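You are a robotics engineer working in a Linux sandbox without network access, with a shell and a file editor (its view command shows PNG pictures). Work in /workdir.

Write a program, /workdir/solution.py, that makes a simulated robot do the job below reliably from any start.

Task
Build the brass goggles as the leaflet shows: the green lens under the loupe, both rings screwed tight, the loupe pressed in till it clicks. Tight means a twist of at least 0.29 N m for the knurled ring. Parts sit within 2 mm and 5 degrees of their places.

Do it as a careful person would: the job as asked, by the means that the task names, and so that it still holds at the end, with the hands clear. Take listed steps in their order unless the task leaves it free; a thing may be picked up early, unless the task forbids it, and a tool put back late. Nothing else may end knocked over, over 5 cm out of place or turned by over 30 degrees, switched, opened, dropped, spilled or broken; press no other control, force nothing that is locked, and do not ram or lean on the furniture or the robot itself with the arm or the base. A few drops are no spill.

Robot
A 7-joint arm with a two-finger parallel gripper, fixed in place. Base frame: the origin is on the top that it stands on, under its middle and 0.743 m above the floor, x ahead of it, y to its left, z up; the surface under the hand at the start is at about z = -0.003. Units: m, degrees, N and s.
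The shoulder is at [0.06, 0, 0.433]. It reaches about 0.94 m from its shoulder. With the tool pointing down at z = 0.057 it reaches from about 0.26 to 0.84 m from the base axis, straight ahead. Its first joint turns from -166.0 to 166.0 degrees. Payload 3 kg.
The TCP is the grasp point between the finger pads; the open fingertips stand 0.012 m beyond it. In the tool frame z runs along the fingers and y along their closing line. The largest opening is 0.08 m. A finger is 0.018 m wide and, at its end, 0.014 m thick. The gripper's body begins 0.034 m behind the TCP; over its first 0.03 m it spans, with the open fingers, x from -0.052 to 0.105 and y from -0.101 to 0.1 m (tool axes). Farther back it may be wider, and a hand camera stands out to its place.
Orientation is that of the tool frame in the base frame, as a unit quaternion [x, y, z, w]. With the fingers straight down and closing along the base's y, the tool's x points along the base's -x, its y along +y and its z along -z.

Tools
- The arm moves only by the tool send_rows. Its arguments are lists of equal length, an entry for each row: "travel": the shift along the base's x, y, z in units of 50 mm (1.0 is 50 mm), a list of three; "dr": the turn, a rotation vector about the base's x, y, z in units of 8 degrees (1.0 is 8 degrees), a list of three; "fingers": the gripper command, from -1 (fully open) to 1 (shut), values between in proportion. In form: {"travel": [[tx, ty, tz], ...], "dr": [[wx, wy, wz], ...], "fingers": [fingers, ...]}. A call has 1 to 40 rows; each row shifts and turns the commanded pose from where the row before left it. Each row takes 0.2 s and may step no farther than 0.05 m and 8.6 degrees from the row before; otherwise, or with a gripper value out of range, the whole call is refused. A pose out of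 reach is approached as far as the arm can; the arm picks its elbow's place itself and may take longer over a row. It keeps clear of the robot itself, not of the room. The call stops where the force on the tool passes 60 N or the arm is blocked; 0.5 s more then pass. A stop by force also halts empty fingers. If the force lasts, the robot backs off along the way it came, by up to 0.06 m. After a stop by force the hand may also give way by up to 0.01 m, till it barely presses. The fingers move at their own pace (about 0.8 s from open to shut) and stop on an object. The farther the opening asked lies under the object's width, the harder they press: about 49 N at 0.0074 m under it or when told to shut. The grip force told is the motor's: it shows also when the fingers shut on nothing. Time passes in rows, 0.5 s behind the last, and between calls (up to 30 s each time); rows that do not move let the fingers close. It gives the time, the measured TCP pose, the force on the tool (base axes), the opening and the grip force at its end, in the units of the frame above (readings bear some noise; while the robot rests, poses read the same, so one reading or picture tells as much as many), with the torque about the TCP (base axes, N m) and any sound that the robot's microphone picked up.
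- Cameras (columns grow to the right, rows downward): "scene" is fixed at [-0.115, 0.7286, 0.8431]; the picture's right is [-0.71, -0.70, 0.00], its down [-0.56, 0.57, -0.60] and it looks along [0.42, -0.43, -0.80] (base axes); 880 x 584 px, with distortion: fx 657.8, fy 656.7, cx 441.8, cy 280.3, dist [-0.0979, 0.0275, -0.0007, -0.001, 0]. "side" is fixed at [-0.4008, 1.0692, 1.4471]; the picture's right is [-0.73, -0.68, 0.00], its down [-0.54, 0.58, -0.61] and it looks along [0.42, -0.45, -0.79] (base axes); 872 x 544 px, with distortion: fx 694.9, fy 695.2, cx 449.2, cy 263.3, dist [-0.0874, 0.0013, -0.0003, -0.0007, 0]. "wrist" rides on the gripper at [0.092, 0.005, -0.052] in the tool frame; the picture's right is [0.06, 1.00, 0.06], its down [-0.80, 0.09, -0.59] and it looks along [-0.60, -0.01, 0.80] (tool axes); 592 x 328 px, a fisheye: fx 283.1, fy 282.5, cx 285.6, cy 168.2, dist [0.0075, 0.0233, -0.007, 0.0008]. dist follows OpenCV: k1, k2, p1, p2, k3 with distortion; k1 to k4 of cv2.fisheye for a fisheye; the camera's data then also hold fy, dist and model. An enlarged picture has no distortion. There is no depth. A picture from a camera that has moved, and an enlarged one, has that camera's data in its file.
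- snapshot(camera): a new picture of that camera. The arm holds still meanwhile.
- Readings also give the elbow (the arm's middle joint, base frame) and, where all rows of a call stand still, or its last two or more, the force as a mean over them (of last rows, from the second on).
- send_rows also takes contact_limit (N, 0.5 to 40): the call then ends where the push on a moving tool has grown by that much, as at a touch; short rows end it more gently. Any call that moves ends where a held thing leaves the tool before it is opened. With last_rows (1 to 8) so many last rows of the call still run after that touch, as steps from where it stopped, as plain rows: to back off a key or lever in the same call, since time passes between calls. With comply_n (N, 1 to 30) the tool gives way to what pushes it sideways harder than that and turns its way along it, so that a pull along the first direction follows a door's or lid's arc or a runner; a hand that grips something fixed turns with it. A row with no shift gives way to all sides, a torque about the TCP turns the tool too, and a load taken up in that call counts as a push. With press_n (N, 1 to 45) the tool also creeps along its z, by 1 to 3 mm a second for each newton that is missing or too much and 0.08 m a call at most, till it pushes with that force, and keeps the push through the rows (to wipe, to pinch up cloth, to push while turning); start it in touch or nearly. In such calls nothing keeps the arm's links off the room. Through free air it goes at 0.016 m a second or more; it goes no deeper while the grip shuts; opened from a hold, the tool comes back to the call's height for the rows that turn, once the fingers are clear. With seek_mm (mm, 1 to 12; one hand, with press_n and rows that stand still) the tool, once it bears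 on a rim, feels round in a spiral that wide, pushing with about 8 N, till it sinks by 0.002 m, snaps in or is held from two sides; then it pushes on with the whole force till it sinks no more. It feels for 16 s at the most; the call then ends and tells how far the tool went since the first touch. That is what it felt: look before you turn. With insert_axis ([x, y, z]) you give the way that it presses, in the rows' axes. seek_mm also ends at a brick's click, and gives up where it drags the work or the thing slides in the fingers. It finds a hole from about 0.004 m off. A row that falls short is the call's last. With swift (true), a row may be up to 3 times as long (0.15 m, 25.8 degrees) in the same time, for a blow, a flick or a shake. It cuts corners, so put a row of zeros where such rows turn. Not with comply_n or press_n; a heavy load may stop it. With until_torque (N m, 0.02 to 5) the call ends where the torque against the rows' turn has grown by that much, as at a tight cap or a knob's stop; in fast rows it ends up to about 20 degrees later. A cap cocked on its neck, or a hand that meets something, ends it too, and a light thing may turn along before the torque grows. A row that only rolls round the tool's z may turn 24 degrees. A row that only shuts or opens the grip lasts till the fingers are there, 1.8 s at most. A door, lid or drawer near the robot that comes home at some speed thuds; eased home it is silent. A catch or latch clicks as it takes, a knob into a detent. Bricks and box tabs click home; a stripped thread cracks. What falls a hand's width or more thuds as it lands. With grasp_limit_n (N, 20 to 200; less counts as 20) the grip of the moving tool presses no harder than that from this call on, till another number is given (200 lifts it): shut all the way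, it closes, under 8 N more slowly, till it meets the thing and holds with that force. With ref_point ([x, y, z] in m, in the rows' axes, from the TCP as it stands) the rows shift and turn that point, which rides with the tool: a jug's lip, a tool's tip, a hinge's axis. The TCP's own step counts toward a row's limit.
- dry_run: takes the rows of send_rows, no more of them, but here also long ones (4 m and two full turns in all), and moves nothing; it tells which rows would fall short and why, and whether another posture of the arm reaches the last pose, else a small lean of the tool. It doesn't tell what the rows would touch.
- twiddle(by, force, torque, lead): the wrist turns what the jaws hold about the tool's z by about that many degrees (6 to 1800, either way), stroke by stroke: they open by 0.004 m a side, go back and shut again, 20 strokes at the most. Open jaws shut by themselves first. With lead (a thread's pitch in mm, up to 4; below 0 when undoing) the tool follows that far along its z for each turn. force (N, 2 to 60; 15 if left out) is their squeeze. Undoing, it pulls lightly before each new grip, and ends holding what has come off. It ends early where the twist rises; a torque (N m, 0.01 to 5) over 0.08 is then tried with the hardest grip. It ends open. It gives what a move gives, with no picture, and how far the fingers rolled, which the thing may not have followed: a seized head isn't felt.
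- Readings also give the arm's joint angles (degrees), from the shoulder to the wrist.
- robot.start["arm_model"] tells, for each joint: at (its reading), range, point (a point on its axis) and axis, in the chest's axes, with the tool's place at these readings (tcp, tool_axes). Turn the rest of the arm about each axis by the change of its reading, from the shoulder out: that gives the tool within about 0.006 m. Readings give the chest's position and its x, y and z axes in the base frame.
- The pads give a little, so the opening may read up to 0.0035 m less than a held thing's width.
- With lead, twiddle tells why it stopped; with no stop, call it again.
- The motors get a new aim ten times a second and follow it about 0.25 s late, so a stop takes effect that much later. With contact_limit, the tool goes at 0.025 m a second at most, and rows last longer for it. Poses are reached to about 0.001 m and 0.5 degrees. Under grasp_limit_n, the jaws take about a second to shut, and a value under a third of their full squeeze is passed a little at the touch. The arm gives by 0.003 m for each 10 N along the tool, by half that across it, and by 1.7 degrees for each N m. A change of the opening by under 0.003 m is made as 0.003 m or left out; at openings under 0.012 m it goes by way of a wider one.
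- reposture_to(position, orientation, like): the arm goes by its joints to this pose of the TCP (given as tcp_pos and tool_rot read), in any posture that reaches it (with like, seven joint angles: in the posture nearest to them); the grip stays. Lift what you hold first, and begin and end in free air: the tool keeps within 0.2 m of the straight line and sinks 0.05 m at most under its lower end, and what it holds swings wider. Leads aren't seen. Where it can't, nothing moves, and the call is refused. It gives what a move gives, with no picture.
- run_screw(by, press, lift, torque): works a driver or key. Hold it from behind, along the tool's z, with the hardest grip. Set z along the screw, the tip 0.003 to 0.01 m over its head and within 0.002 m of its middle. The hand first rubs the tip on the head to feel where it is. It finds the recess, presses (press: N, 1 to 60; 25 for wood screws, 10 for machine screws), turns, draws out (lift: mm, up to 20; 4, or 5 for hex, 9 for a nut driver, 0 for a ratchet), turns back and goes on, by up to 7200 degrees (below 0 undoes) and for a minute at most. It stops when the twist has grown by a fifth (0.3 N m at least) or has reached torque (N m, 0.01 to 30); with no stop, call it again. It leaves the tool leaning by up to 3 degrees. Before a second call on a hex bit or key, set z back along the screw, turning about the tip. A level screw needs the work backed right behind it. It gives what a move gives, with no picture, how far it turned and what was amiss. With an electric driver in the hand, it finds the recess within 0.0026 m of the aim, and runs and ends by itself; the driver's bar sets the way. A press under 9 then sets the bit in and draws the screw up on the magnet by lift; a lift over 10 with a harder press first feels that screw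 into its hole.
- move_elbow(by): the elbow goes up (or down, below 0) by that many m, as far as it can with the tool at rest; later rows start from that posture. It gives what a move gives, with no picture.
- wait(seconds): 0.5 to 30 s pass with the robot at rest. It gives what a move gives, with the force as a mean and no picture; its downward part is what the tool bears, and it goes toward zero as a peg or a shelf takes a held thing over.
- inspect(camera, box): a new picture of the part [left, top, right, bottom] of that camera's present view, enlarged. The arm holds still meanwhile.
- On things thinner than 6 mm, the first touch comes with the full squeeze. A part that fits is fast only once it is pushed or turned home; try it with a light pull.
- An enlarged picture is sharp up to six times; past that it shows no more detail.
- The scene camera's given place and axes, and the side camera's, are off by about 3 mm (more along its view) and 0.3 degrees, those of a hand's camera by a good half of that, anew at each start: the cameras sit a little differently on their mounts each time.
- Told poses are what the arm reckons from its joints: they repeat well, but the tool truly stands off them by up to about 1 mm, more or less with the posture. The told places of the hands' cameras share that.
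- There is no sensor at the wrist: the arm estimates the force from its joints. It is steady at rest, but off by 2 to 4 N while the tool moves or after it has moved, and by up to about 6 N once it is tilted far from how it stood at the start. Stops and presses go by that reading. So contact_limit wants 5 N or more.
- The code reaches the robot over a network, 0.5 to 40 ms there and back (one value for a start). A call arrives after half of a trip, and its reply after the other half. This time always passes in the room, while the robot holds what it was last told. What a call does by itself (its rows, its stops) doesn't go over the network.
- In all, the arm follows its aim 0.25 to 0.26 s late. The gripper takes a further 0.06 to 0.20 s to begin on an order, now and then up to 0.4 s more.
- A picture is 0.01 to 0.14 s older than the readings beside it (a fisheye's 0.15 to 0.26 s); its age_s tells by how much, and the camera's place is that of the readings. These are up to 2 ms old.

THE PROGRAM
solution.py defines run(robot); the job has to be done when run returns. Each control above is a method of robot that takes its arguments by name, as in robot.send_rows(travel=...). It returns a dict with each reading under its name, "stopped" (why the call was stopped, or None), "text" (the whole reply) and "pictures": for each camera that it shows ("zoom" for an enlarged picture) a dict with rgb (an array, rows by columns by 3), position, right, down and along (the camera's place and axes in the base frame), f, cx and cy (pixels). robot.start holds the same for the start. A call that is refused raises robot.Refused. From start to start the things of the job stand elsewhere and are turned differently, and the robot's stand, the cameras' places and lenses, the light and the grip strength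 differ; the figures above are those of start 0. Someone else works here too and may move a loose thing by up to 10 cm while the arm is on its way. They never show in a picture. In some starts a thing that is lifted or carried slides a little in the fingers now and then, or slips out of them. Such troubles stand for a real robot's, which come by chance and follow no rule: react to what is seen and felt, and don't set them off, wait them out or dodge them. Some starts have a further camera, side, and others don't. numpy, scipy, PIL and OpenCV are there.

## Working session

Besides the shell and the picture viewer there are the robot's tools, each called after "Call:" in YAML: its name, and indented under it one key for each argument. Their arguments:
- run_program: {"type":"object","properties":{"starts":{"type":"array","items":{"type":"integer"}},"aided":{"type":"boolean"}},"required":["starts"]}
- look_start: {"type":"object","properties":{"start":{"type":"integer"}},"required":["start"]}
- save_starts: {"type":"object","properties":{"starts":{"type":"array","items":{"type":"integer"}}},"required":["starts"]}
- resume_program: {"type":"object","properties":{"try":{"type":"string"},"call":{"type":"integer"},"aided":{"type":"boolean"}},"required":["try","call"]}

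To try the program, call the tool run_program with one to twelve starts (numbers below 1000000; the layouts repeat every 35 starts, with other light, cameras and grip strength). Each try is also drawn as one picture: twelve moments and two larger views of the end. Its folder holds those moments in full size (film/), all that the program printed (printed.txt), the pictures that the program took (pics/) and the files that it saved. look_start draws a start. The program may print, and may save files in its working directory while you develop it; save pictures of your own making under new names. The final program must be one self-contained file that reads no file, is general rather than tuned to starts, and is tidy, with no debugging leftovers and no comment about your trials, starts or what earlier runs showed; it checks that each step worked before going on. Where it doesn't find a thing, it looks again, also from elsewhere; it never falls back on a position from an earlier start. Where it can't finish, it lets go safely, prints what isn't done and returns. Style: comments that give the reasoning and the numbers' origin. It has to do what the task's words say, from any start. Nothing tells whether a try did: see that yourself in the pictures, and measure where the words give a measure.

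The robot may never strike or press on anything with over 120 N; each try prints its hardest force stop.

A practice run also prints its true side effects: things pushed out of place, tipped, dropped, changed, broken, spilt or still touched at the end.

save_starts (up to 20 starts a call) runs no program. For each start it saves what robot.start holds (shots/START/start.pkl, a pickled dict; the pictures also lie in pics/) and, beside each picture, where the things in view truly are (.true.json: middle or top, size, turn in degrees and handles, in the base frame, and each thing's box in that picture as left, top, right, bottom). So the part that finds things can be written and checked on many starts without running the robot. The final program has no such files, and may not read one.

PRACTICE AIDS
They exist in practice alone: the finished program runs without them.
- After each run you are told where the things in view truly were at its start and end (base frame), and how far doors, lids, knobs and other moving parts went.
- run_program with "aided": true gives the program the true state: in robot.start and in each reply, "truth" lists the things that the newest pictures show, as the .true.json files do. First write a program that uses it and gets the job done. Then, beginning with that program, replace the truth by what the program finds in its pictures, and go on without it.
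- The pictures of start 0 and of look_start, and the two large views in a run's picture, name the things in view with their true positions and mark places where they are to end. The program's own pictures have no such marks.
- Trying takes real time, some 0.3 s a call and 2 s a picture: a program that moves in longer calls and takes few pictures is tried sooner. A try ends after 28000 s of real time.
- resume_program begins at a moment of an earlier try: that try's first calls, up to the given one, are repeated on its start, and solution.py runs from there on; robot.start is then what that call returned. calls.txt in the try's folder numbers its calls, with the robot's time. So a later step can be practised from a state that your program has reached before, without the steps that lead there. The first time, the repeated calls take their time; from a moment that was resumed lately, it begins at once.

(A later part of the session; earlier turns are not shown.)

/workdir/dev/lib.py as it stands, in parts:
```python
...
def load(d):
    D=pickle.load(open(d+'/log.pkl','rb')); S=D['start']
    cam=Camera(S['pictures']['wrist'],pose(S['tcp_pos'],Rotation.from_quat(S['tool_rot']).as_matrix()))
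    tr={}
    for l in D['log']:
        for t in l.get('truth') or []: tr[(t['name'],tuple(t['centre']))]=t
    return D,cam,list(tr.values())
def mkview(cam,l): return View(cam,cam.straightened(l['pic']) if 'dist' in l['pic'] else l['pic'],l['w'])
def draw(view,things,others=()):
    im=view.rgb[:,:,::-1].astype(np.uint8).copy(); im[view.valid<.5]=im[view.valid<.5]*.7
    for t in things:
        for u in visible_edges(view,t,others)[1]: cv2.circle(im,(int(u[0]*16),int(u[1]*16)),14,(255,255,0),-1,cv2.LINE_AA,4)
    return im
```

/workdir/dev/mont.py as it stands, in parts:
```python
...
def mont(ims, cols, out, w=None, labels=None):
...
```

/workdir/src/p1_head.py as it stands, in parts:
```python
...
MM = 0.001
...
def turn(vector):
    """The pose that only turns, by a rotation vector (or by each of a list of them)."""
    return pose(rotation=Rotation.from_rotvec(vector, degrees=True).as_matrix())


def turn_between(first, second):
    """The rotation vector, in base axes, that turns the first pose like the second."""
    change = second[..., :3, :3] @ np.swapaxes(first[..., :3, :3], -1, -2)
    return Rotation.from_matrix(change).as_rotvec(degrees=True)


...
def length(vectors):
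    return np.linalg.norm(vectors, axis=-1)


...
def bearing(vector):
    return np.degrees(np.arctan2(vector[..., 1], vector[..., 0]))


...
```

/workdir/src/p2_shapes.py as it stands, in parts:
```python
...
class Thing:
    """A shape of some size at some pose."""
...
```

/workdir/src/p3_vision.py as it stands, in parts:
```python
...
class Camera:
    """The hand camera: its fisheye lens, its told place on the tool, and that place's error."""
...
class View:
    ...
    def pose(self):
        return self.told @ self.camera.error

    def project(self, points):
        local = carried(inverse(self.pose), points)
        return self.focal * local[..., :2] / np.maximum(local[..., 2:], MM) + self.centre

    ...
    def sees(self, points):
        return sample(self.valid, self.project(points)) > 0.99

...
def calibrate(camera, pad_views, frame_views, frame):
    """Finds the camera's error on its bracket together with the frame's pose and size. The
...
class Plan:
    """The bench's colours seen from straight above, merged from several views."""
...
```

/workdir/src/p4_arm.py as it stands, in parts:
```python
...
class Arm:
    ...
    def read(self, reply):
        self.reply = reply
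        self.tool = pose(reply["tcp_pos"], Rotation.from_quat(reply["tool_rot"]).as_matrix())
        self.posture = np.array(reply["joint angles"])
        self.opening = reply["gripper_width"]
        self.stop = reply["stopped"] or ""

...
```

```bash
cd /workdir && cat src/p4_arm.py dev/lib.py dev/e5.py dev/s1.py dev/mont.py
```

```text
# ---------------------------------------------------------------------------------------
# The robot
# ---------------------------------------------------------------------------------------

ROW_SHIFT, ROW_TURN, ROW_TIME, MOST_ROWS = 0.05, 8.0, 0.2, 40    # send_rows' units and limit


class Chain:
    """The arm's kinematics, from robot.start["arm_model"]; postures come in stacks."""

    def __init__(self, start):
        model = start["arm_model"]
        chest = pose(start["chest position"], np.transpose(start["chest axes"]))
        self.at = np.array(model["at"])
        self.low, self.high = np.transpose(model["range"])
        self.points = carried(chest, model["point"])
        self.axes = unit(np.array(model["axis"]) @ chest[:3, :3].T)
        axes = Rotation.from_matrix(np.transpose(model["tool_axes"])).as_matrix()
        self.tool = chest @ pose(model["tcp"], axes)

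    def forward(self, postures):
        """The tool's poses, and a point on each joint's axis and that axis."""
        link = pose(np.zeros((len(postures), 3)))
        points, axes = [], []
        for point, axis, change in zip(self.points, self.axes, (postures - self.at).T):
            points.append(link[:, :3, :3] @ point + link[:, :3, 3])
            axes.append(link[:, :3, :3] @ axis)
            link = link @ pose(point) @ turn(np.outer(change, axis)) @ pose(-point)
        return link @ self.tool, np.stack(points, 1), np.stack(axes, 1)

    def solve(self, postures, goals, rounds, spare=False):
        """Postures that reach the goals by the least change, as the robot's own rows do, and
        whether they do. With `spare` the free elbow also draws the joints off their limits."""
        postures = np.array(np.broadcast_to(postures, (len(goals), 7)))
        middle, half = (self.high + self.low) / 2, (self.high - self.low) / 2
        for left in range(rounds, -1, -1):
            tools, points, axes = self.forward(postures)
            error = np.c_[(goals - tools)[:, :3, 3], np.radians(turn_between(tools, goals))]
            if not left:
                return postures, length(error) < 0.5 * MM
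            rates = np.concatenate([np.cross(axes, tools[:, None, :3, 3] - points), axes], -1)
            jacobian = np.swapaxes(rates, 1, 2)
            wish = np.zeros(postures.shape + (1,))
            if spare and left > 5:
                off = (postures - middle) / half
                wish[..., 0] = -0.25 * off ** 7 - 0.15 * off * [0, 0, 1, 0, 0, 0, 0]
            damped = jacobian @ rates + 1e-4 * np.eye(6)
            step = wish + rates @ np.linalg.solve(damped, error[..., None] - jacobian @ wish)
            step = np.degrees(step[..., 0])
            step /= np.maximum(1, np.abs(step).max(1, keepdims=True) / 20)
            postures = np.clip(postures + step, self.low, self.high)

    def margin(self, postures):
        """How far each posture's tightest joint is from its limit."""
        return np.minimum(postures - self.low, self.high - postures).min(-1)

    def arm_balls(self, postures):
        """Balls over the forearm and the wrist's housing, in the base frame."""
        _, points, axes = self.forward(postures)
        elbow, wrist = points[:, 3], points[:, 5]
        centres = [elbow] + [wrist - back * axes[:, 4] for back in np.linspace(0, 0.36, 7)]
        centres += [wrist - back * axes[:, 4] + out * axes[:, 5]
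                    for back, out in ((0, 0.07), (0.06, 0.06), (0.12, 0.04))]
        centres = np.stack(centres, 1)
        return np.concatenate([centres, np.full(centres.shape[:2] + (1,), 0.06)], -1)


class Arm:
    """Sends the robot's calls and keeps its newest readings."""

    def __init__(self, robot):
        self.robot = robot
        self.chain = Chain(robot.start)
        self.read(robot.start)
        self.aim = self.tool            # the commanded pose, from which rows count
        self.asked = self.opening       # the opening asked

    def read(self, reply):
        self.reply = reply
        self.tool = pose(reply["tcp_pos"], Rotation.from_quat(reply["tool_rot"]).as_matrix())
        self.posture = np.array(reply["joint angles"])
        self.opening = reply["gripper_width"]
        self.stop = reply["stopped"] or ""

    def call(self, name, **arguments):
        """Runs a control after which the commanded pose is where the tool stands."""
        try:
            self.read(getattr(self.robot, name)(**arguments))
        except self.robot.Refused as refusal:
            raise Setback(f"{name} was refused: {refusal}") from refusal
        self.aim = self.tool

    def rows(self, count, shift=np.zeros(3), spin=np.zeros(3), **options):
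        fingers = float(np.clip(1 - 2 * self.asked / FULL_OPENING, -1, 1))
        self.call("send_rows", travel=[(shift / count / ROW_SHIFT).tolist()] * count,
                  dr=[(spin / count / ROW_TURN).tolist()] * count, fingers=[fingers] * count,
                  **options)

    def line(self, goal, speed=0.1, **options):
        """Moves the tool straight to a pose; tells whether it got there without a stop."""
        shift, spin = (goal - self.aim)[:3, 3], turn_between(self.aim, goal)
        count = max(length(shift) / (speed * ROW_TIME), length(spin) / ROW_TURN, 1)
        self.rows(int(min(np.ceil(count), MOST_ROWS)), shift, spin, **options)
        if not self.stop:
            self.aim = goal
        return not self.stop

    def jaws(self, opening, **options):
        aim, self.asked = self.aim, min(opening, FULL_OPENING)
        self.rows(2, **options)
        self.aim = aim

    def swing(self, posture):
        """Moves by the joints, in legs short enough to follow the path that was checked."""
        first = self.posture
        legs = int(np.abs((posture - first)[:6]).max() // 50) + 1
        for waypoint in np.linspace(first, posture, legs + 1)[1:]:
            goal = self.chain.forward(waypoint[None])[0][0]
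            self.call("reposture_to", position=goal[:3, 3].tolist(), like=waypoint.tolist(),
                      orientation=Rotation.from_matrix(goal[:3, :3]).as_quat().tolist())
            if self.stop:
                raise Setback(f"the arm stopped on its way: {self.stop}")
            self.aim = goal

import sys,pickle,glob,time,json
sys.path.insert(0,'/workdir/dev'); from mont import mont
for _f in sorted(glob.glob('/workdir/src/p*.py')): exec(compile(open(_f).read(),_f,'exec'))
np.set_printoptions(suppress=True,precision=3,linewidth=170)
def load(d):
    D=pickle.load(open(d+'/log.pkl','rb')); S=D['start']
    cam=Camera(S['pictures']['wrist'],pose(S['tcp_pos'],Rotation.from_quat(S['tool_rot']).as_matrix()))
    tr={}
    for l in D['log']:
        for t in l.get('truth') or []: tr[(t['name'],tuple(t['centre']))]=t
    return D,cam,list(tr.values())
def mkview(cam,l): return View(cam,cam.straightened(l['pic']) if 'dist' in l['pic'] else l['pic'],l['w'])
def draw(view,things,others=()):
    im=view.rgb[:,:,::-1].astype(np.uint8).copy(); im[view.valid<.5]=im[view.valid<.5]*.7
    for t in things:
        for u in visible_edges(view,t,others)[1]: cv2.circle(im,(int(u[0]*16),int(u[1]*16)),14,(255,255,0),-1,cv2.LINE_AA,4)
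    return im
import pickle
def run(robot):
    a=Arm(robot); S=robot.start; c=S['pictures']['scene']; log=[]
    aim=c['position']-c['along']*c['position'][2]/c['along'][2]; hub=a.chain.points[0]*[1,1,0]; mid=bearing(aim-hub)
    a.line(pose(Z*max(0,.37-a.tool[2,3]))@a.aim)
    azs=np.linspace(-55,55,12)+mid
    if wrapped(bearing(a.tool[:3,3]-hub)-mid)>0: azs=azs[::-1]
    for i,az in enumerate(azs):
        r,lean=((.31,22),(.43,5))[i%2]
        g=pose(hub+carried(turn(az*Z),[r,0,.37]))@pointing_down(az+180,lean)
        q,ok=a.chain.solve(np.array([az,0,0,140,0,50,0.]),g[None],40,True)
        a.swing(q[0]); r=robot.snapshot(camera='wrist')
        log.append(dict(tag='survey',pic=r['pictures']['wrist'],tool=a.tool,q=a.posture,w=a.opening,truth=r.get('truth')))
    if abs(c['position'][0]+.115)<1e-3:
        p=np.array([.15,.42,.33]); d=unit(c['position']-p-[0,0,.08]); h=unit(np.cross(d,Z)); z=np.cross(d,h)
        for R in(np.c_[np.cross(d,z),d,z],np.c_[d,np.cross(z,d),z],np.c_[-np.cross(d,z),-d,z],np.c_[-d,-np.cross(z,d),z]):
            q,ok=a.chain.solve(np.array([[70,0,0,140,0,50,k] for k in(-150,-50,50.)]),np.array([pose(p,R)]*3),60,True)
            if not ok.any(): continue
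            a.swing(q[np.argmax(ok*a.chain.margin(q))])
            k=(carried(a.tool,[0,0,-.1])-c['position'])@np.array([c['right'],c['down'],c['along']]).T; u=k[:2]/k[2]*c['f']+[c['cx'],c['cy']]
            r=robot.inspect(camera='scene',box=[int(max(0,u[0]-200)),int(max(0,u[1]-200)),int(min(880,u[0]+200)),int(min(584,u[1]+150))])
            log.append(dict(tag='hand',pic=r['pictures']['zoom'],tool=a.tool,q=a.posture,w=a.opening))
    pickle.dump(dict(start=S,log=log),open('log.pkl','wb'))
exec(open('dev/lib.py').read())
ims=[]
for s in sys.argv[1:]:
    D,cam,tr=load(f'runs/008_start{s}'); t0=time.time()
    vs=[mkview(cam,l) for l in D['log'] if l['tag']=='survey']; t1=time.time()
    cl=edge_cloud(vs); t2=time.time()
    c=np.mean([v.tool[:3,3] for v in vs],0)*[1.2,1.2,0]+[0,0,.008]
    pl=Plan(vs,c,.66); print(s,len(cl),t1-t0,t2-t1,time.time()-t2)
    t=pl.tint; im=(np.exp(np.dstack([-t[...,1],0*t[...,0],t[...,0]]))*110).clip(0,255).astype(np.uint8); im[pl.count<2]//=2; im[cv2.Canny(pl.coloured.astype(np.uint8)*255,50,100)>0]=0
    im2=np.zeros_like(im); ij=((cl[:,:2]-pl.points[0,0,:2])/pl.CELL).astype(int); col=cv2.applyColorMap((np.sqrt((cl[:,2]+.02).clip(0)/.32)*255).clip(0,255).astype(np.uint8),cv2.COLORMAP_TURBO)[:,0]
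    for k in np.argsort(cl[:,2]): cv2.circle(im2,(int(ij[k,1]),int(ij[k,0])),1,col[k].tolist(),-1)
    ims.append(np.vstack([im,im2]))
mont(ims,3,'my/o.png')
import sys, cv2, numpy as np
def mont(ims, cols, out, w=None, labels=None):
    if w: ims=[cv2.resize(i,(w,int(i.shape[0]*w/i.shape[1])),interpolation=cv2.INTER_AREA if w<i.shape[1] else cv2.INTER_CUBIC) for i in ims]
    H=max(i.shape[0] for i in ims); W=max(i.shape[1] for i in ims)
    rows=(len(ims)+cols-1)//cols
    M=np.zeros((rows*H,cols*W,3),np.uint8)
    for k,i in enumerate(ims):
        i=i.copy()
        if i.ndim==2: i=cv2.cvtColor(i,cv2.COLOR_GRAY2BGR)
        if labels: cv2.putText(i,str(labels[k]),(4,16),0,0.5,(0,255,255),1,cv2.LINE_AA)
        M[k//cols*H:k//cols*H+i.shape[0],k%cols*W:k%cols*W+i.shape[1]]=i
    cv2.imwrite(out,M)
if __name__=='__main__':
    out,cols,w=sys.argv[1],int(sys.argv[2]),int(sys.argv[3])
    fs=sys.argv[4:]
    mont([cv2.imread(f) for f in fs],cols,out,w,[f.replace('shots/','').replace('pics/','').replace('.png','')[-30:] for f in fs])
```

View /workdir/start0/pics/000_scene.png

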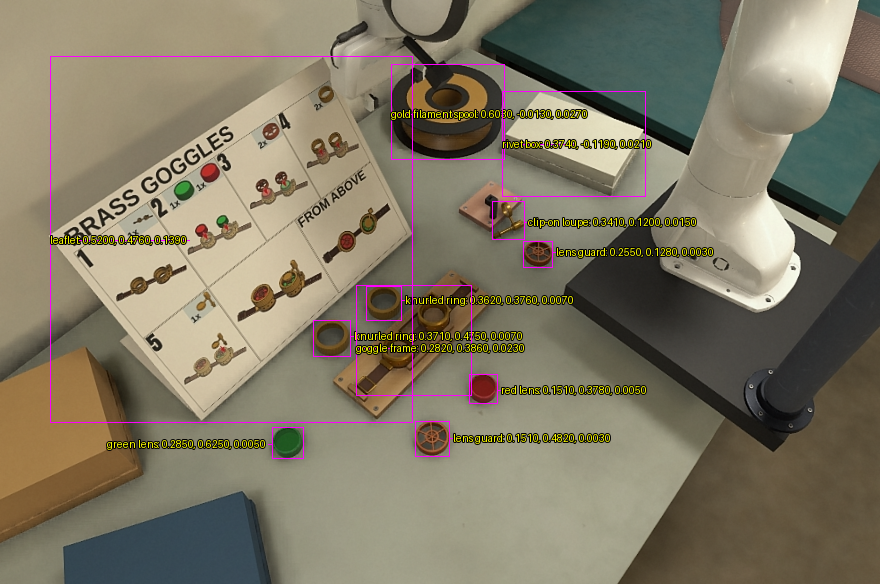

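```bash
cd /workdir && ls my | head -50; ls shots/0 shots/0/pics; cat shots/0/pics/*scene.true.json | head -c 3500; echo; cat dev/base.py; cat dev/e4.py; cat dev/last.py
```

```text
cal0.npy
m0.png
m1.png
m2.png
o.png
o2.png
shots/0:
pics
start.pkl

shots/0/pics:
000_scene.json
000_scene.png
000_scene.true.json
000_side.json
000_side.png
000_side.true.json
000_wrist.json
000_wrist.png
000_wrist.true.json
{"time_s": 0.0, "things": [{"name": "red lens", "centre": [0.151, 0.378, 0.005], "size": [0.039, 0.039, 0.017], "yaw": -117.0, "tilt": 0, "foot_top_z": [-0.003, 0.014], "box": [469, 374, 497, 403]}, {"name": "lens guard", "centre": [0.151, 0.482, 0.003], "size": [0.046, 0.046, 0.011], "yaw": -40.0, "tilt": 0, "foot_top_z": [-0.003, 0.008], "box": [415, 421, 449, 456]}, {"name": "green lens", "centre": [0.285, 0.625, 0.005], "size": [0.039, 0.039, 0.017], "yaw": -166.0, "tilt": 0, "foot_top_z": [-0.003, 0.014], "box": [272, 427, 303, 458]}, {"name": "lens guard", "centre": [0.255, 0.128, 0.003], "size": [0.046, 0.046, 0.011], "yaw": 128.0, "tilt": 0, "foot_top_z": [-0.003, 0.008], "box": [523, 241, 552, 267]}, {"name": "knurled ring", "centre": [0.371, 0.475, 0.007], "size": [0.054, 0.054, 0.02], "yaw": 155.0, "tilt": 0, "foot_top_z": [-0.003, 0.017], "box": [313, 320, 350, 356]}, {"name": "knurled ring", "centre": [0.362, 0.376, 0.007], "size": [0.054, 0.054, 0.02], "yaw": 155.0, "tilt": 0, "foot_top_z": [-0.003, 0.017], "box": [366, 286, 401, 320]}, {"name": "clip-on loupe", "centre": [0.341, 0.12, 0.015], "size": [0.043, 0.043, 0.06], "yaw": 164.0, "tilt": 87, "foot_top_z": [-0.011, 0.041], "box": [492, 201, 524, 239]}, {"name": "leaflet", "centre": [0.52, 0.476, 0.139], "size": [0.45, 0.206, 0.284], "yaw": -85.0, "tilt": 0, "foot_top_z": [-0.003, 0.281], "box": [50,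 56, 412, 422]}, {"name": "gold filament spool", "centre": [0.603, -0.013, 0.027], "size": [0.215, 0.215, 0.06], "yaw": -89.0, "tilt": 0, "foot_top_z": [-0.003, 0.057], "box": [391, 64, 504, 159]}, {"name": "goggle frame", "centre": [0.282, 0.386, 0.023], "size": [0.24, 0.055, 0.027], "yaw": -86.0, "tilt": 0, "foot_top_z": [0.009, 0.036], "box": [356, 285, 471, 395]}, {"name": "rivet box", "centre": [0.374, -0.119, 0.021], "size": [0.221, 0.152, 0.048], "yaw": 14.0, "tilt": 180, "foot_top_z": [-0.003, 0.045], "box": [502, 91, 645, 196]}]}
import numpy as np, pickle, cv2, time
from scipy.spatial.transform import Rotation as Rot
def down(yaw, tilt=0.0):
    """tool pointing down, camera (tool x) toward azimuth yaw; tilt about tool y"""
    c,s=np.cos(np.radians(yaw)),np.sin(np.radians(yaw))
    R=np.array([[c,s,0],[s,-c,0],[0,0,-1.]])
    return R@Rot.from_euler('y',tilt,degrees=True).as_matrix()
def project(c,P):
    X=(np.atleast_2d(P)-c['position'])@np.array([c['right'],c['down'],c['along']]).T
    x,y=X[:,0]/X[:,2],X[:,1]/X[:,2]
    m=c.get('model')
    if m=='fisheye':
        r=np.hypot(x,y)+1e-12;t=np.arctan(r);k=c['dist']
        g=t*(1+k[0]*t**2+k[1]*t**4+k[2]*t**6+k[3]*t**8)/r; x,y=x*g,y*g
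    elif m=='radial':
        k1,k2,p1,p2,k3=c['dist'];r2=x*x+y*y;g=1+k1*r2+k2*r2**2+k3*r2**3
        x,y=x*g+2*p1*x*y+p2*(r2+2*x*x),y*g+p1*(r2+2*y*y)+2*p2*x*y
    return np.c_[c['f']*x+c['cx'],c.get('fy',c['f'])*y+c['cy']]
class Arm:
    def __init__(s,robot):
        s.r=robot; s.log=[]; s.take(robot.start); s.f=1-2*robot.start['gripper_width']/0.08
        s.f=float(np.clip(s.f,-1,1))
        w=robot.start['pictures'].get('wrist') or robot.snapshot(camera='wrist')['pictures']['wrist']
        s.cam={k:v for k,v in w.items() if k!='rgb'}
        s.cam['position']=s.R.T@(w['position']-s.p)
        for k in('right','down','along'): s.cam[k]=s.R.T@w[k]
    def take(s,r):
        s.last=r; s.p=np.array(r['tcp_pos']); s.R=Rot.from_quat(r['tool_rot']).as_matrix(); s.q=np.array(r['joint angles']); return r
    def show(s,tag=''):
        r=s.last
        extra={k:v for k,v in r.items() if k not in('text','pictures','truth','tcp_pos','tool_rot','force','wrist_torque','gripper_width','finger_force','joint angles','elbow','chest position','chest axes','time_s','mean force') and v is not None and not k.startswith(('joints al','stopped in'))}
        print(tag,'t',r['time_s'],'p',r['tcp_pos'],'F',r['force'],'T',r['wrist_torque'],'w',r['gripper_width'],r['finger_force'],'q',np.round(s.q).astype(int).tolist(),extra)
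    def move(s,p=None,R=None,step=0.04,ang=7.5,hold=0,**kw):
        d=np.zeros(3) if p is None else np.array(p)-s.p
        w=np.zeros(3) if R is None else Rot.from_matrix(R@s.R.T).as_rotvec(degrees=True)
        n=int(min(40-hold,max(1,np.ceil(np.linalg.norm(d)/step),np.ceil(np.linalg.norm(w)/ang))))
        return s.take(s.r.send_rows(travel=[(d/n/.05).tolist()]*n+[[0,0,0]]*hold,dr=[(w/n/8).tolist()]*n+[[0,0,0]]*hold,fingers=[s.f]*(n+hold),**kw))
    def grip(s,w,n=2,**kw):
        s.f=float(np.clip(1-2*w/0.08,-1,1))
        return s.take(s.r.send_rows(travel=[[0,0,0]]*n,dr=[[0,0,0]]*n,fingers=[s.f]*n,**kw))
    def wcam(s):
        c=dict(s.cam); c['position']=s.p+s.R@s.cam['position']
        for k in('right','down','along'): c[k]=s.R@s.cam[k]
        return c
    def zoom(s,P,rad,tag,camera='wrist'):
        c=s.wcam() if camera=='wrist' else s.r.start['pictures'][camera]
        W,H=(592,328) if camera=='wrist' else c['rgb'].shape[1::-1]
        u=project(c,P)[0]; h=c['f']*rad/np.linalg.norm(np.array(P)-c['position'])
        box=[int(max(0,u[0]-h)),int(max(0,u[1]-h)),int(min(W,u[0]+h)),int(min(H,u[1]+h))]
        r=s.r.inspect(camera=camera,box=box)
        s.log.append(dict(tag=tag,pic=r['pictures']['zoom'],p=s.p,R=s.R,q=s.q,box=box,truth=r.get('truth'),w=s.last['gripper_width']))
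        return r
    def save(s): pickle.dump(s.log,open('log.pkl','wb'))
def things(r,name): return [t for t in r['truth'] if t['name']==name]
import sys
def run(robot):
    a=Arm(robot); S=robot.start; sys.stdout=open('out.txt','w',buffering=1); np.set_printoptions(suppress=True,precision=2,linewidth=200)
    R=down(220); p=np.array([.276,.425,.08]); a.move([.3,.3,.25],down(180)); a.move(p,R,hold=3)
    def step(d,n=1,hold=0,**kw):
        a.take(robot.send_rows(travel=[(np.array(d)/50/n).tolist()]*n+[[0,0,0]]*hold,dr=[[0,0,0]]*(n+hold),fingers=[-1]*(n+hold),**kw))
    for ax in(0,1,2):
        for sz in(.2,-.2,.5,-.5):
            p0=a.p; o=[]
            for i in range(5):
                step(np.eye(3)[ax]*sz); o.append((a.p-p0)*1e3)
            print(ax,sz,np.array(o).T.round(1).tolist())
    p0=a.p;o=[]
    for i in range(4): step([0,0,0]); o.append((a.p-p0)*1e3)
    print('zero',np.array(o).T.round(1).tolist())
    for kw in({},dict(contact_limit=8)):
        step([0,0,20],2); p0=a.p;o=[]
        for i in range(8): step([0,0,-2.5],**kw); o.append((a.p-p0)*1e3)
        print('down',np.array(o).T.round(1).tolist())
    rec=[]
    for P,yaw,tilt in(([.3,.3,.25],180,0),([.1,.6,.2],250,0),([.1,.6,.05],250,0),([.1,.6,.2],330,0),([.1,.5,.2],330,30),([.35,.1,.25],270,0),([.35,.1,.25],270,60),([.35,.1,.15],270,60),([.35,.1,.25],180,0)):
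        q=a.q;p=a.p;R=a.R; a.move(P,down(yaw,tilt)); a.show(); rec.append((q,p,R,a.q,a.p,a.R))
    a.log.append(rec)
    print(robot.dry_run(travel=[[-2,0,-4.6]],dr=[[0,0,0]],fingers=[-1]))
    print(robot.dry_run(travel=[[0,0,-1]],dr=[[0,0,0]],fingers=[-1]))
    for P,yaw,tilt,like in(([.1,.6,.2],260,0,[85,20,0,120,0,40,0]),([.1,.6,.2],260,0,[55,20,30,120,-15,40,0]),([.1,.6,.205],260,0,[55,20,30,120,-15,40,0]),([.35,.1,.25],0,0,[20,0,0,150,0,30,-160]),([.35,.1,.25],90,0,[20,0,0,150,0,30,110])):
        try:
            a.take(robot.reposture_to(position=P,orientation=Rot.from_matrix(down(yaw,tilt)).as_quat().tolist(),like=like)); a.show(like)
        except robot.Refused as e: print('refused',e)
    a.save()
import pickle,sys,glob
sys.path.insert(0,'/workdir/dev'); from mont import mont
d=sorted(glob.glob('/workdir/runs/*'))[-1]; L=pickle.load(open(d+'/log.pkl','rb'))
idx=[int(x) for x in sys.argv[3:]] or range(len(L))
mont([L[i]['pic']['rgb'][:,:,::-1] for i in idx],int(sys.argv[1]),'/workdir/my/o.png',int(sys.argv[2]),[f"{i} {L[i]['tag']}" for i in idx])
```

```bash
cd /workdir && cat > /tmp/a.py <<'E'
exec(open('dev/lib.py').read())
for r in('004','005','006'):
    L=pickle.load(open(f'runs/{r}_start0/log.pkl','rb'))
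    print(r,[(i,l['tag']) for i,l in enumerate(L)])
L=pickle.load(open('runs/005_start0/log.pkl','rb'))
L4=pickle.load(open('runs/004_start0/log.pkl','rb'))
sel=[l for l in L if 'loupe' in l['tag'] or 'stand' in l['tag']][:6]+[l for l in L4 if 'loupe' in l['tag'] or 'frame' in l['tag']][:6]
mont([l['pic']['rgb'][:,:,::-1] for l in sel],4,'my/o.png',380,[l['tag'] for l in sel])
E
python3 /tmp/a.py; cat dev/e3.py
```

```text
004 [(0, 'cup'), (1, 'frame'), (2, 'cup'), (3, 'frame'), (4, 'cup'), (5, 'frame'), (6, 'cup'), (7, 'frame'), (8, 'loupe'), (9, 'stand'), (10, 'loupe'), (11, 'stand'), (12, 'loupe'), (13, 'stand'), (14, 'red lens'), (15, 'red lens'), (16, 'lens guard'), (17, 'lens guard'), (18, 'knurled ring'), (19, 'knurled ring'), (20, 'fingers'), (21, 'fingers'), (22, 'fingers')]
005 [(0, 'fingers'), (1, 'fingers'), (2, 'fingers'), (3, 'fingers'), (4, 'fingers'), (5, 'fingers'), (6, 'frame'), (7, 'frame'), (8, 'frame'), (9, 'frame'), (10, 'frame'), (11, 'frame'), (12, 'frame'), (13, 'loupe'), (14, 'loupe'), (15, 'loupe'), (16, 'loupe'), (17, 'loupe'), (18, 'loupe'), (19, 'stand'), (20, 'stand'), (21, 'stand'), (22, 'stand'), (23, 'red lens'), (24, 'red lens'), (25, 'red lens'), (26, 'red lens'), (27, 'lens guard'), (28, 'lens guard'), (29, 'lens guard'), (30, 'lens guard'), (31, 'knurled ring'), (32, 'knurled ring'), (33, 'knurled ring'), (34, 'knurled ring')]
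006 [(0, 'held'), (1, 'over'), (2, 'after'), (3, 'after'), (4, 'held'), (5, 'over'), (6, 'after'), (7, 'after'), (8, 'held'), (9, 'over'), (10, 'after'), (11, 'after'), (12, 'hand'), (13, 'hand')]
import sys
def run(robot):
    a=Arm(robot); S=robot.start; sys.stdout=open('out.txt','w',buffering=1)
    T=-0.0026; u=np.array([np.cos(np.radians(-86.01)),np.sin(np.radians(-86.01))]); cup=np.array([.27917,.38596])-u*.0393; top=.0369
    R=down(220)
    def fine(p,R):
        for i in range(4):
            a.move(p,R,hold=1); e=(a.p-p)*1e3; er=Rot.from_matrix(a.R@R.T).as_rotvec(degrees=True); print('   fine',e.round(2),er.round(2))
            if np.linalg.norm(e[:2])<.15: break
    def pick(xy,g,d):
        a.move([*xy,.12],R); a.grip(d+.014); a.move([*xy,.04],R); fine(np.r_[xy,T+g+.012],R); a.grip(0,grasp_limit_n=30); a.show('grip'); a.move([*xy,.09],R); a.show('lift'); a.zoom(a.p+[0,0,-.012],.035,'held')
    def place(g,zb,zend):
        a.move([*cup,.09],R); fine(np.r_[cup,zb+.003+g+.012],R); a.zoom(np.r_[cup,top+.005],.04,'over'); a.show('over')
        a.move(a.p+[0,0,zend+g+.012-.003-a.p[2]],step=.002,contact_limit=7); a.show('want %.4f'%(zend+g+.012))
    def leave(d):
        a.grip(d+.012); a.move([*cup,.10],R); a.zoom(np.r_[cup,top+.005],.04,'after'); a.zoom(np.r_[cup,top+.005],.06,'after','scene')
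        print([(t['name'],t['centre'],t['tilt'],t['yaw']) for t in a.log[-1]['truth'] if abs(t['centre'][0]-cup[0])<.02])
    a.move([.3,.3,.25],down(180))
    pick([.15142,.37829],.0095,.0393); place(.0095,top,top-.0083); leave(.0393)
    pick([.1508,.48196],.002,.0465); place(.002,top+.0083,top); leave(.0465)
    pick([.3624,.3762],.005,.0538); place(.005,top+.0114,top-.007)
    for i in range(3):
        a.take(robot.twiddle(by=360,force=20,torque=0.36,lead=2)); a.show('tw')
    leave(.0538)
    for yaw in(225,135):
        a.move([.1,.5,.3],down(yaw)); a.zoom(a.p+[0,0,.08],.16,'hand','scene')
    a.save()
```

View /workdir/my/o.png

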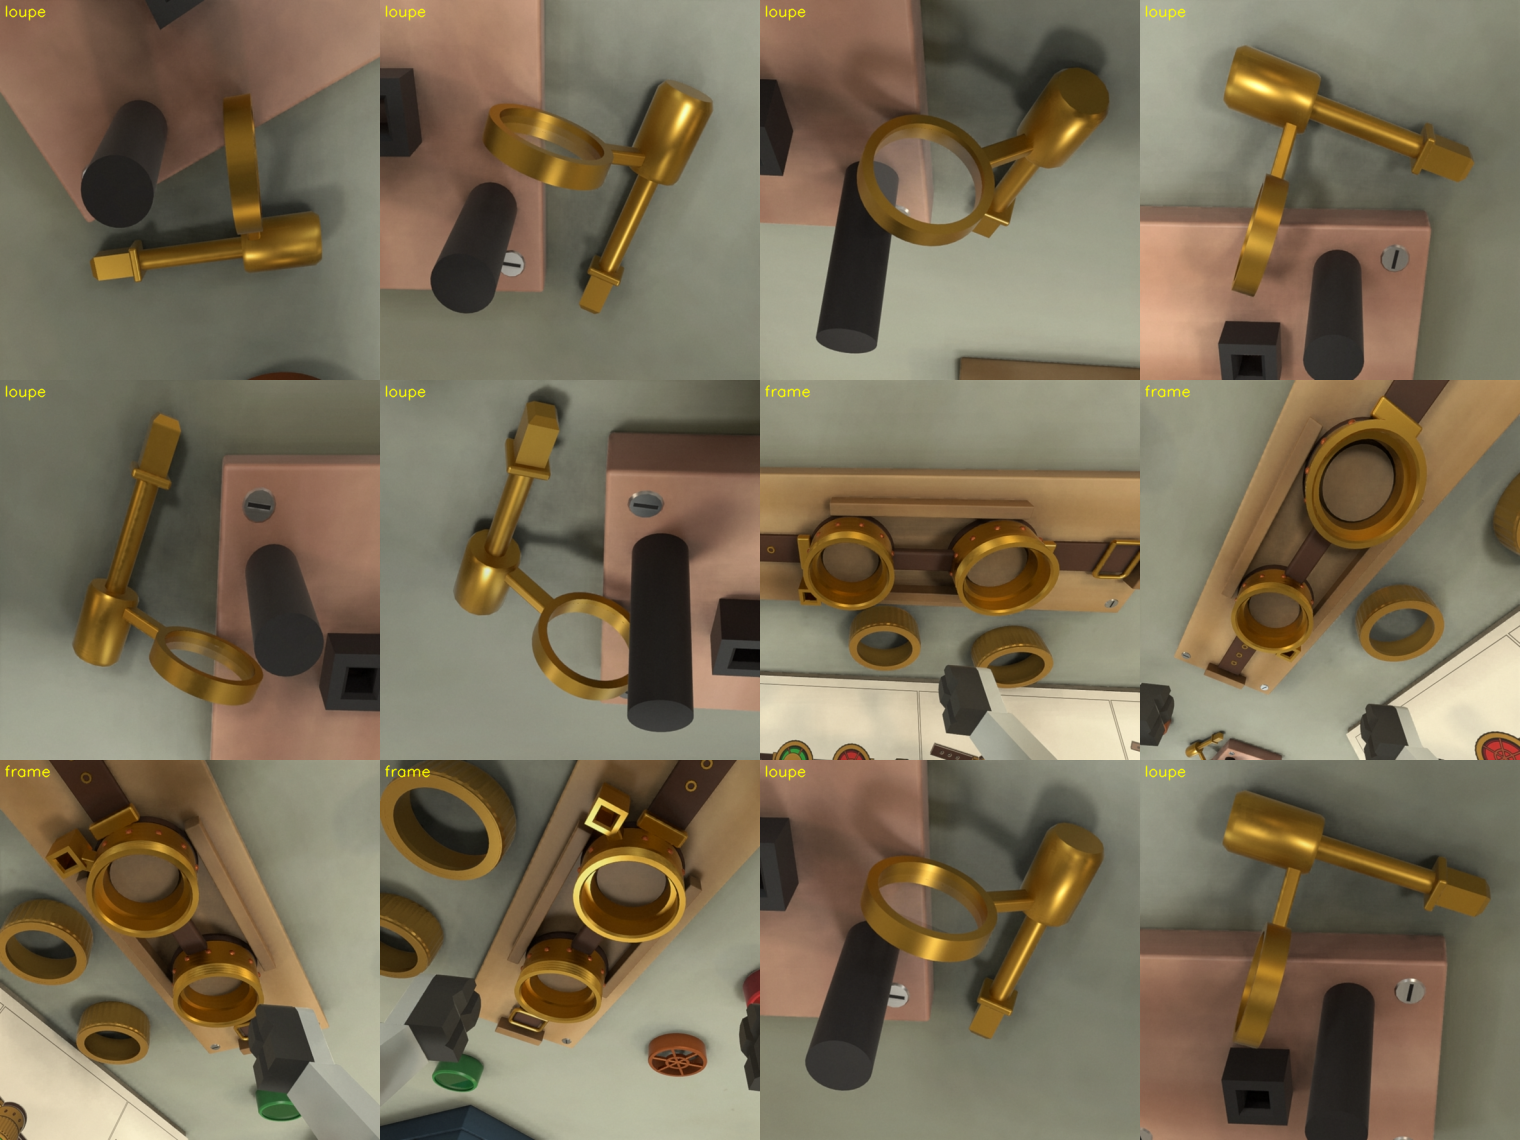

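```bash
cd /workdir && cat > /tmp/a.py <<'E'
exec(open('dev/lib.py').read())
S=pickle.load(open('shots/0/start.pkl','rb'))
cam=Camera(S['pictures']['wrist'],pose(S['tcp_pos'],Rotation.from_quat(S['tool_rot']).as_matrix()))
L=pickle.load(open('runs/005_start0/log.pkl','rb'))
print([(l['w'],l['box']) for l in L[:6]])
V=[mkview(cam,l) for l in L]
frame=Thing(FRAME,pose((.27917,.38596,-.0026))@turn(-86.01*Z),1.034)
t0=time.time()
print(calibrate(cam,V[0:2],[],frame)[0],cam.error[:3,3]/MM,turn_between(pose(),cam.error),time.time()-t0)
sh,frame=calibrate(cam,V[0:2],V[6:13],frame); print(sh,cam.error[:3,3]/MM,turn_between(pose(),cam.error),frame.pose[:3,3]/MM,frame.size,time.time()-t0)
print(np.load('my/cal0.npy'))
pads=lambda v:[Thing(PAD, v.tool @ pose(side * (v.opening / 2 + PAD_HALF * MM) * Y), 1) for side in(-1,1)]
mont([draw(v,pads(v)) for v in V[:5]]+[draw(v,[frame,Thing(JIG,frame.pose,frame.size)]) for v in V[6:13]],4,'my/o.png',440)
E
python3 /tmp/a.py
```

```text
[(0.0799, [106, 220, 202, 316]), (0.0799, [331, 241, 430, 328]), (0.05, [139, 224, 240, 325]), (0.05, [291, 238, 394, 328]), (0.0201, [175, 228, 279, 328]), (0.0201, [250, 235, 355, 328])]
0.6621621621621622 [-0.371  0.414  0.959] [-0.055 -0.015 -0.006] 0.044235944747924805
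0.6410343654304185 [-0.539  0.136  1.156] [-0.23   0.117  0.009] [279.134 386.029  -2.819] 1.0347685518398828 1.2994141578674316
[-0.792 -0.068  0.568  0.015 -0.296  0.065]
```

View /workdir/my/o.png

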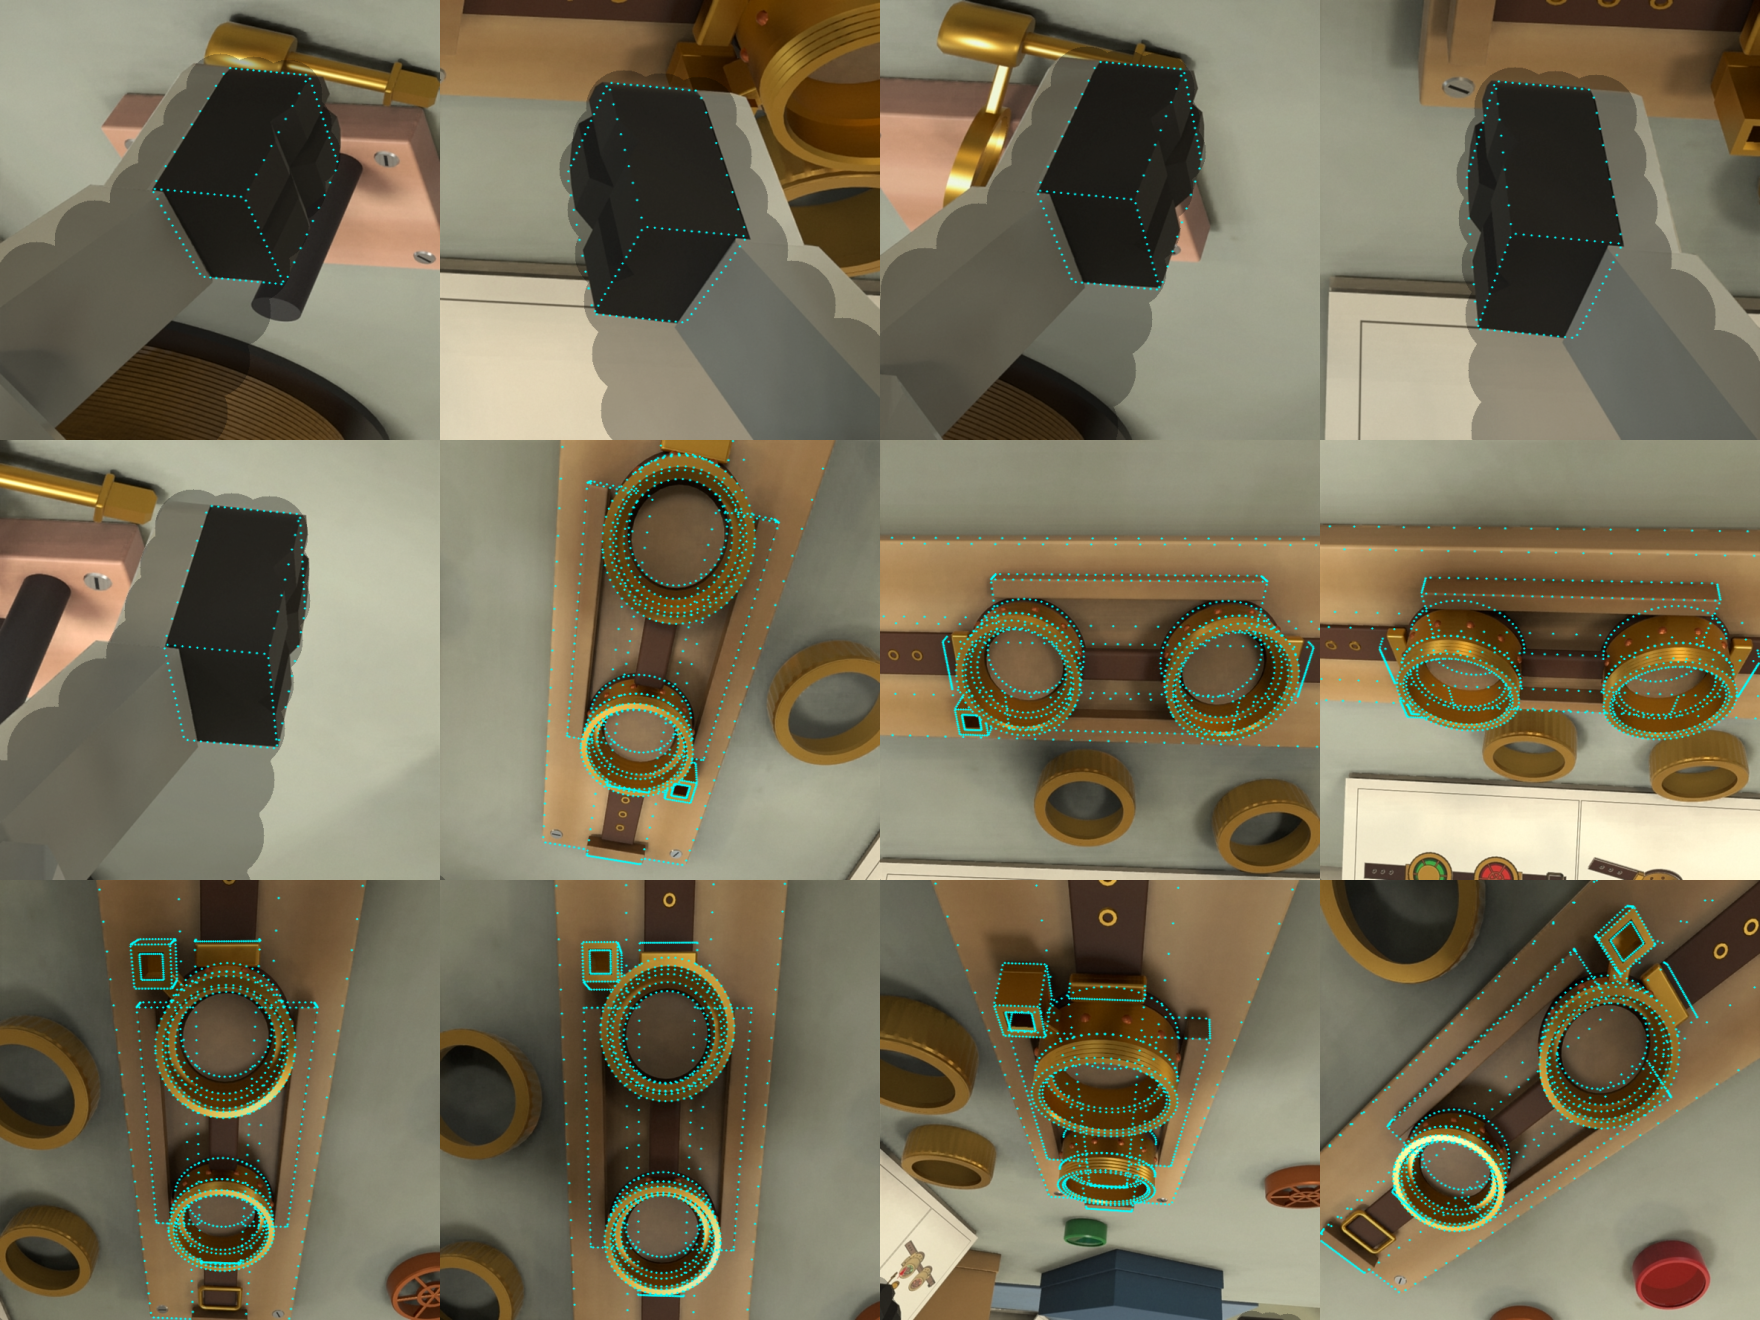

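```bash
cd /workdir && grep -a "^tw\|^want" runs/006_start0/out.txt | cut -c1-420; head -8 runs/008_start1/calls.txt | cut -c1-200; tail -6 runs/007_start0/out.txt | cut -c1-200;  cat > /tmp/a.py <<'E'
exec(open('dev/lib.py').read())
import collections
R=collections.defaultdict(list); ims=[]
for s in (0,1,2,7,12,16,18,25,31):
    D,cam,tr=load(f'runs/008_start{s}')
    vs=[mkview(cam,l) for l in D['log'] if l['tag']=='survey']
    for t in tr:
        if t['size'][0]>.07 and 'frame' not in t['name']: continue
        pl=Plan(vs,np.r_[t['centre'][:2],.006],.3)
        m=(length(pl.points[...,:2]-t['centre'][:2])<.028)&pl.coloured
        if m.sum()<5: print(s,t['name'],'unseen'); continue
        tt=pl.tint[m]; k=length(tt)>np.percentile(length(tt),60)
        R[t['name']].append('%d/%.2f'%(bearing(tt[k].mean(0)),length(tt[k].mean(0))))
        if 'loupe' in t['name']:
            x=pl.tint[100:200,100:200]; ims.append((np.exp(np.dstack([-x[...,1],0*x[...,0],x[...,0]]))*110).clip(0,255).astype(np.uint8))
            v=min([v for v in vs if v.sees(np.array([t['centre']]))[0]],key=lambda v:length(v.pose[:3,3]-t['centre'])); u=v.project(np.array(t['centre'])).astype(int)
            ims.append(cv2.getRectSubPix(v.rgb[:,:,::-1].astype(np.uint8),(120,120),(float(u[0]),float(u[1]))))
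for k,v in R.items(): print(k,*v)
mont(ims,6,'my/o.png',260)
E
python3 /tmp/a.py
```

```text
want 0.0501 t 17.0 p [0.2763, 0.4254, 0.0493] F [-0.4, 0.3, 1.1] T [-0.04, -0.16, 0.05] w 0.0381 28.5 q [51, 39, 6, 133, -30, 9, 46] {'stopped': "stopped in row 8: the force on the tool changed by as much as was asked; the commanded pose now lies on the row's line, as far along as the tool got"}
want 0.0509 t 35.7 p [0.2772, 0.4261, 0.0571] F [-0.4, -1.8, 6.1] T [-0.1, -0.13, 0.02] w 0.0 0.1 q [50, 38, 8, 134, -29, 10, 45] {'stopped': "stopped in row 5: the force on the tool changed by as much as was asked; the commanded pose now lies on the row's line, as far along as the tool got"}
want 0.0469 t 53.5 p [0.2769, 0.4254, 0.0525] F [-0.6, -1.6, 1.2] T [0.16, -0.1, 0.01] w 0.053 28.2 q [52, 39, 6, 134, -27, 8, 44] {'stopped': "stopped in row 12: the force on the tool changed by as much as was asked; the commanded pose now lies on the row's line, as far along as the tool got"}
tw t 82.3 p [0.2765, 0.4248, 0.0508] F [0.7, 1.8, 1.3] T [-0.25, -0.04, 0.02] w 0.0673 0.1 q [58, 39, 2, 134, -15, 8, 35] {'fingers rolled': 360.0, 'strokes': 4}
tw t 111.7 p [0.2771, 0.4257, 0.0494] F [0.0, 0.5, 1.2] T [0.0, -0.15, 0.05] w 0.0683 0.1 q [60, 39, 1, 134, -11, 7, 33] {'fingers rolled': 360.0, 'strokes': 4}
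tw t 149.5 p [0.2769, 0.4259, 0.048] F [-0.6, -0.2, 1.6] T [0.05, -0.09, 0.07] w 0.0677 0.0 q [59, 39, 2, 134, -11, 7, 26] {'stopped': 'the twist at the wrist rose to the torque asked for', 'fingers rolled': 329.0, 'strokes': 5}
1 1.2 s send_rows
2 2.5 s reposture_to
3 2.5 s snapshot
4 3.7 s reposture_to
5 3.7 s snapshot
6 4.9 s reposture_to
7 4.9 s snapshot
8 6.3 s reposture_to
{'stopped': None, 'text': 'every row is in reach', 'every row is in reach': '', 'truth': [{'name': 'red lens', 'centre': [0.151, 0.378, 0.005], 'size': [0.039, 0.039, 0.017], 'yaw': -117.0, 'tilt': 0,
[85, 20, 0, 120, 0, 40, 0] t 85.9 p [0.099, 0.6006, 0.1991] F [1.6, -0.8, 1.1] T [0.09, 0.01, 0.15] w 0.0799 0.0 q [85, 29, 1, 116, -1, 36, 7] {}
[55, 20, 30, 120, -15, 40, 0] t 87.1 p [0.1006, 0.5999, 0.2] F [-0.5, -1.6, 0.7] T [0.13, -0.15, 0.02] w 0.0799 0.1 q [70, 30, 16, 116, -13, 36, 15] {}
[55, 20, 30, 120, -15, 40, 0] t 87.8 p [0.1005, 0.5998, 0.2052] F [-0.8, 0.0, 0.3] T [-0.03, -0.14, -0.09] w 0.0799 0.1 q [70, 29, 16, 116, -13, 37, 15] {}
[20, 0, 0, 150, 0, 30, -160] t 92.5 p [0.3499, 0.1, 0.2504] F [1.0, 0.2, 0.2] T [0.02, 0.04, 0.01] w 0.0799 0.1 q [33, -22, -18, 173, -14, 28, -151] {}
[20, 0, 0, 150, 0, 30, 110] t 99.0 p [0.3502, 0.0999, 0.2501] F [-2.2, 0.0, -0.3] T [-0.06, -0.29, 0.07] w 0.0799 0.0 q [2, -22, 22, 172, 16, 29, 98] {}
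31 lens guard unseen
red lens 0/1.20 8/1.31 -1/1.03 2/1.32 20/1.01 25/0.88 4/1.12 9/0.95 21/1.17
lens guard 34/0.55 28/0.46 26/0.40 24/0.37 31/0.46 30/0.42 36/0.50 35/0.49 35/0.32 35/0.31 41/0.41 38/0.42 35/0.54 34/0.46 37/0.42 48/0.47 26/0.44
green lens 143/0.99 144/1.06 139/0.62 141/0.96 149/0.79 152/0.90 146/1.14 146/1.09 148/1.09
knurled ring 66/0.63 65/0.58 71/0.73 69/0.58 64/0.50 62/0.46 74/0.80 74/0.77 72/0.46 68/0.42 79/0.55 77/0.71 70/0.56 70/0.56 75/0.73 75/0.69 78/0.55 74/0.72
clip-on loupe 54/0.40 74/0.59 64/0.32 69/0.58 22/0.70 75/0.44 70/0.58 68/0.53 72/0.54
goggle frame 57/0.54 66/0.59 66/0.60 64/0.71 61/0.38 57/0.42 51/0.46 66/0.57 63/0.44
```

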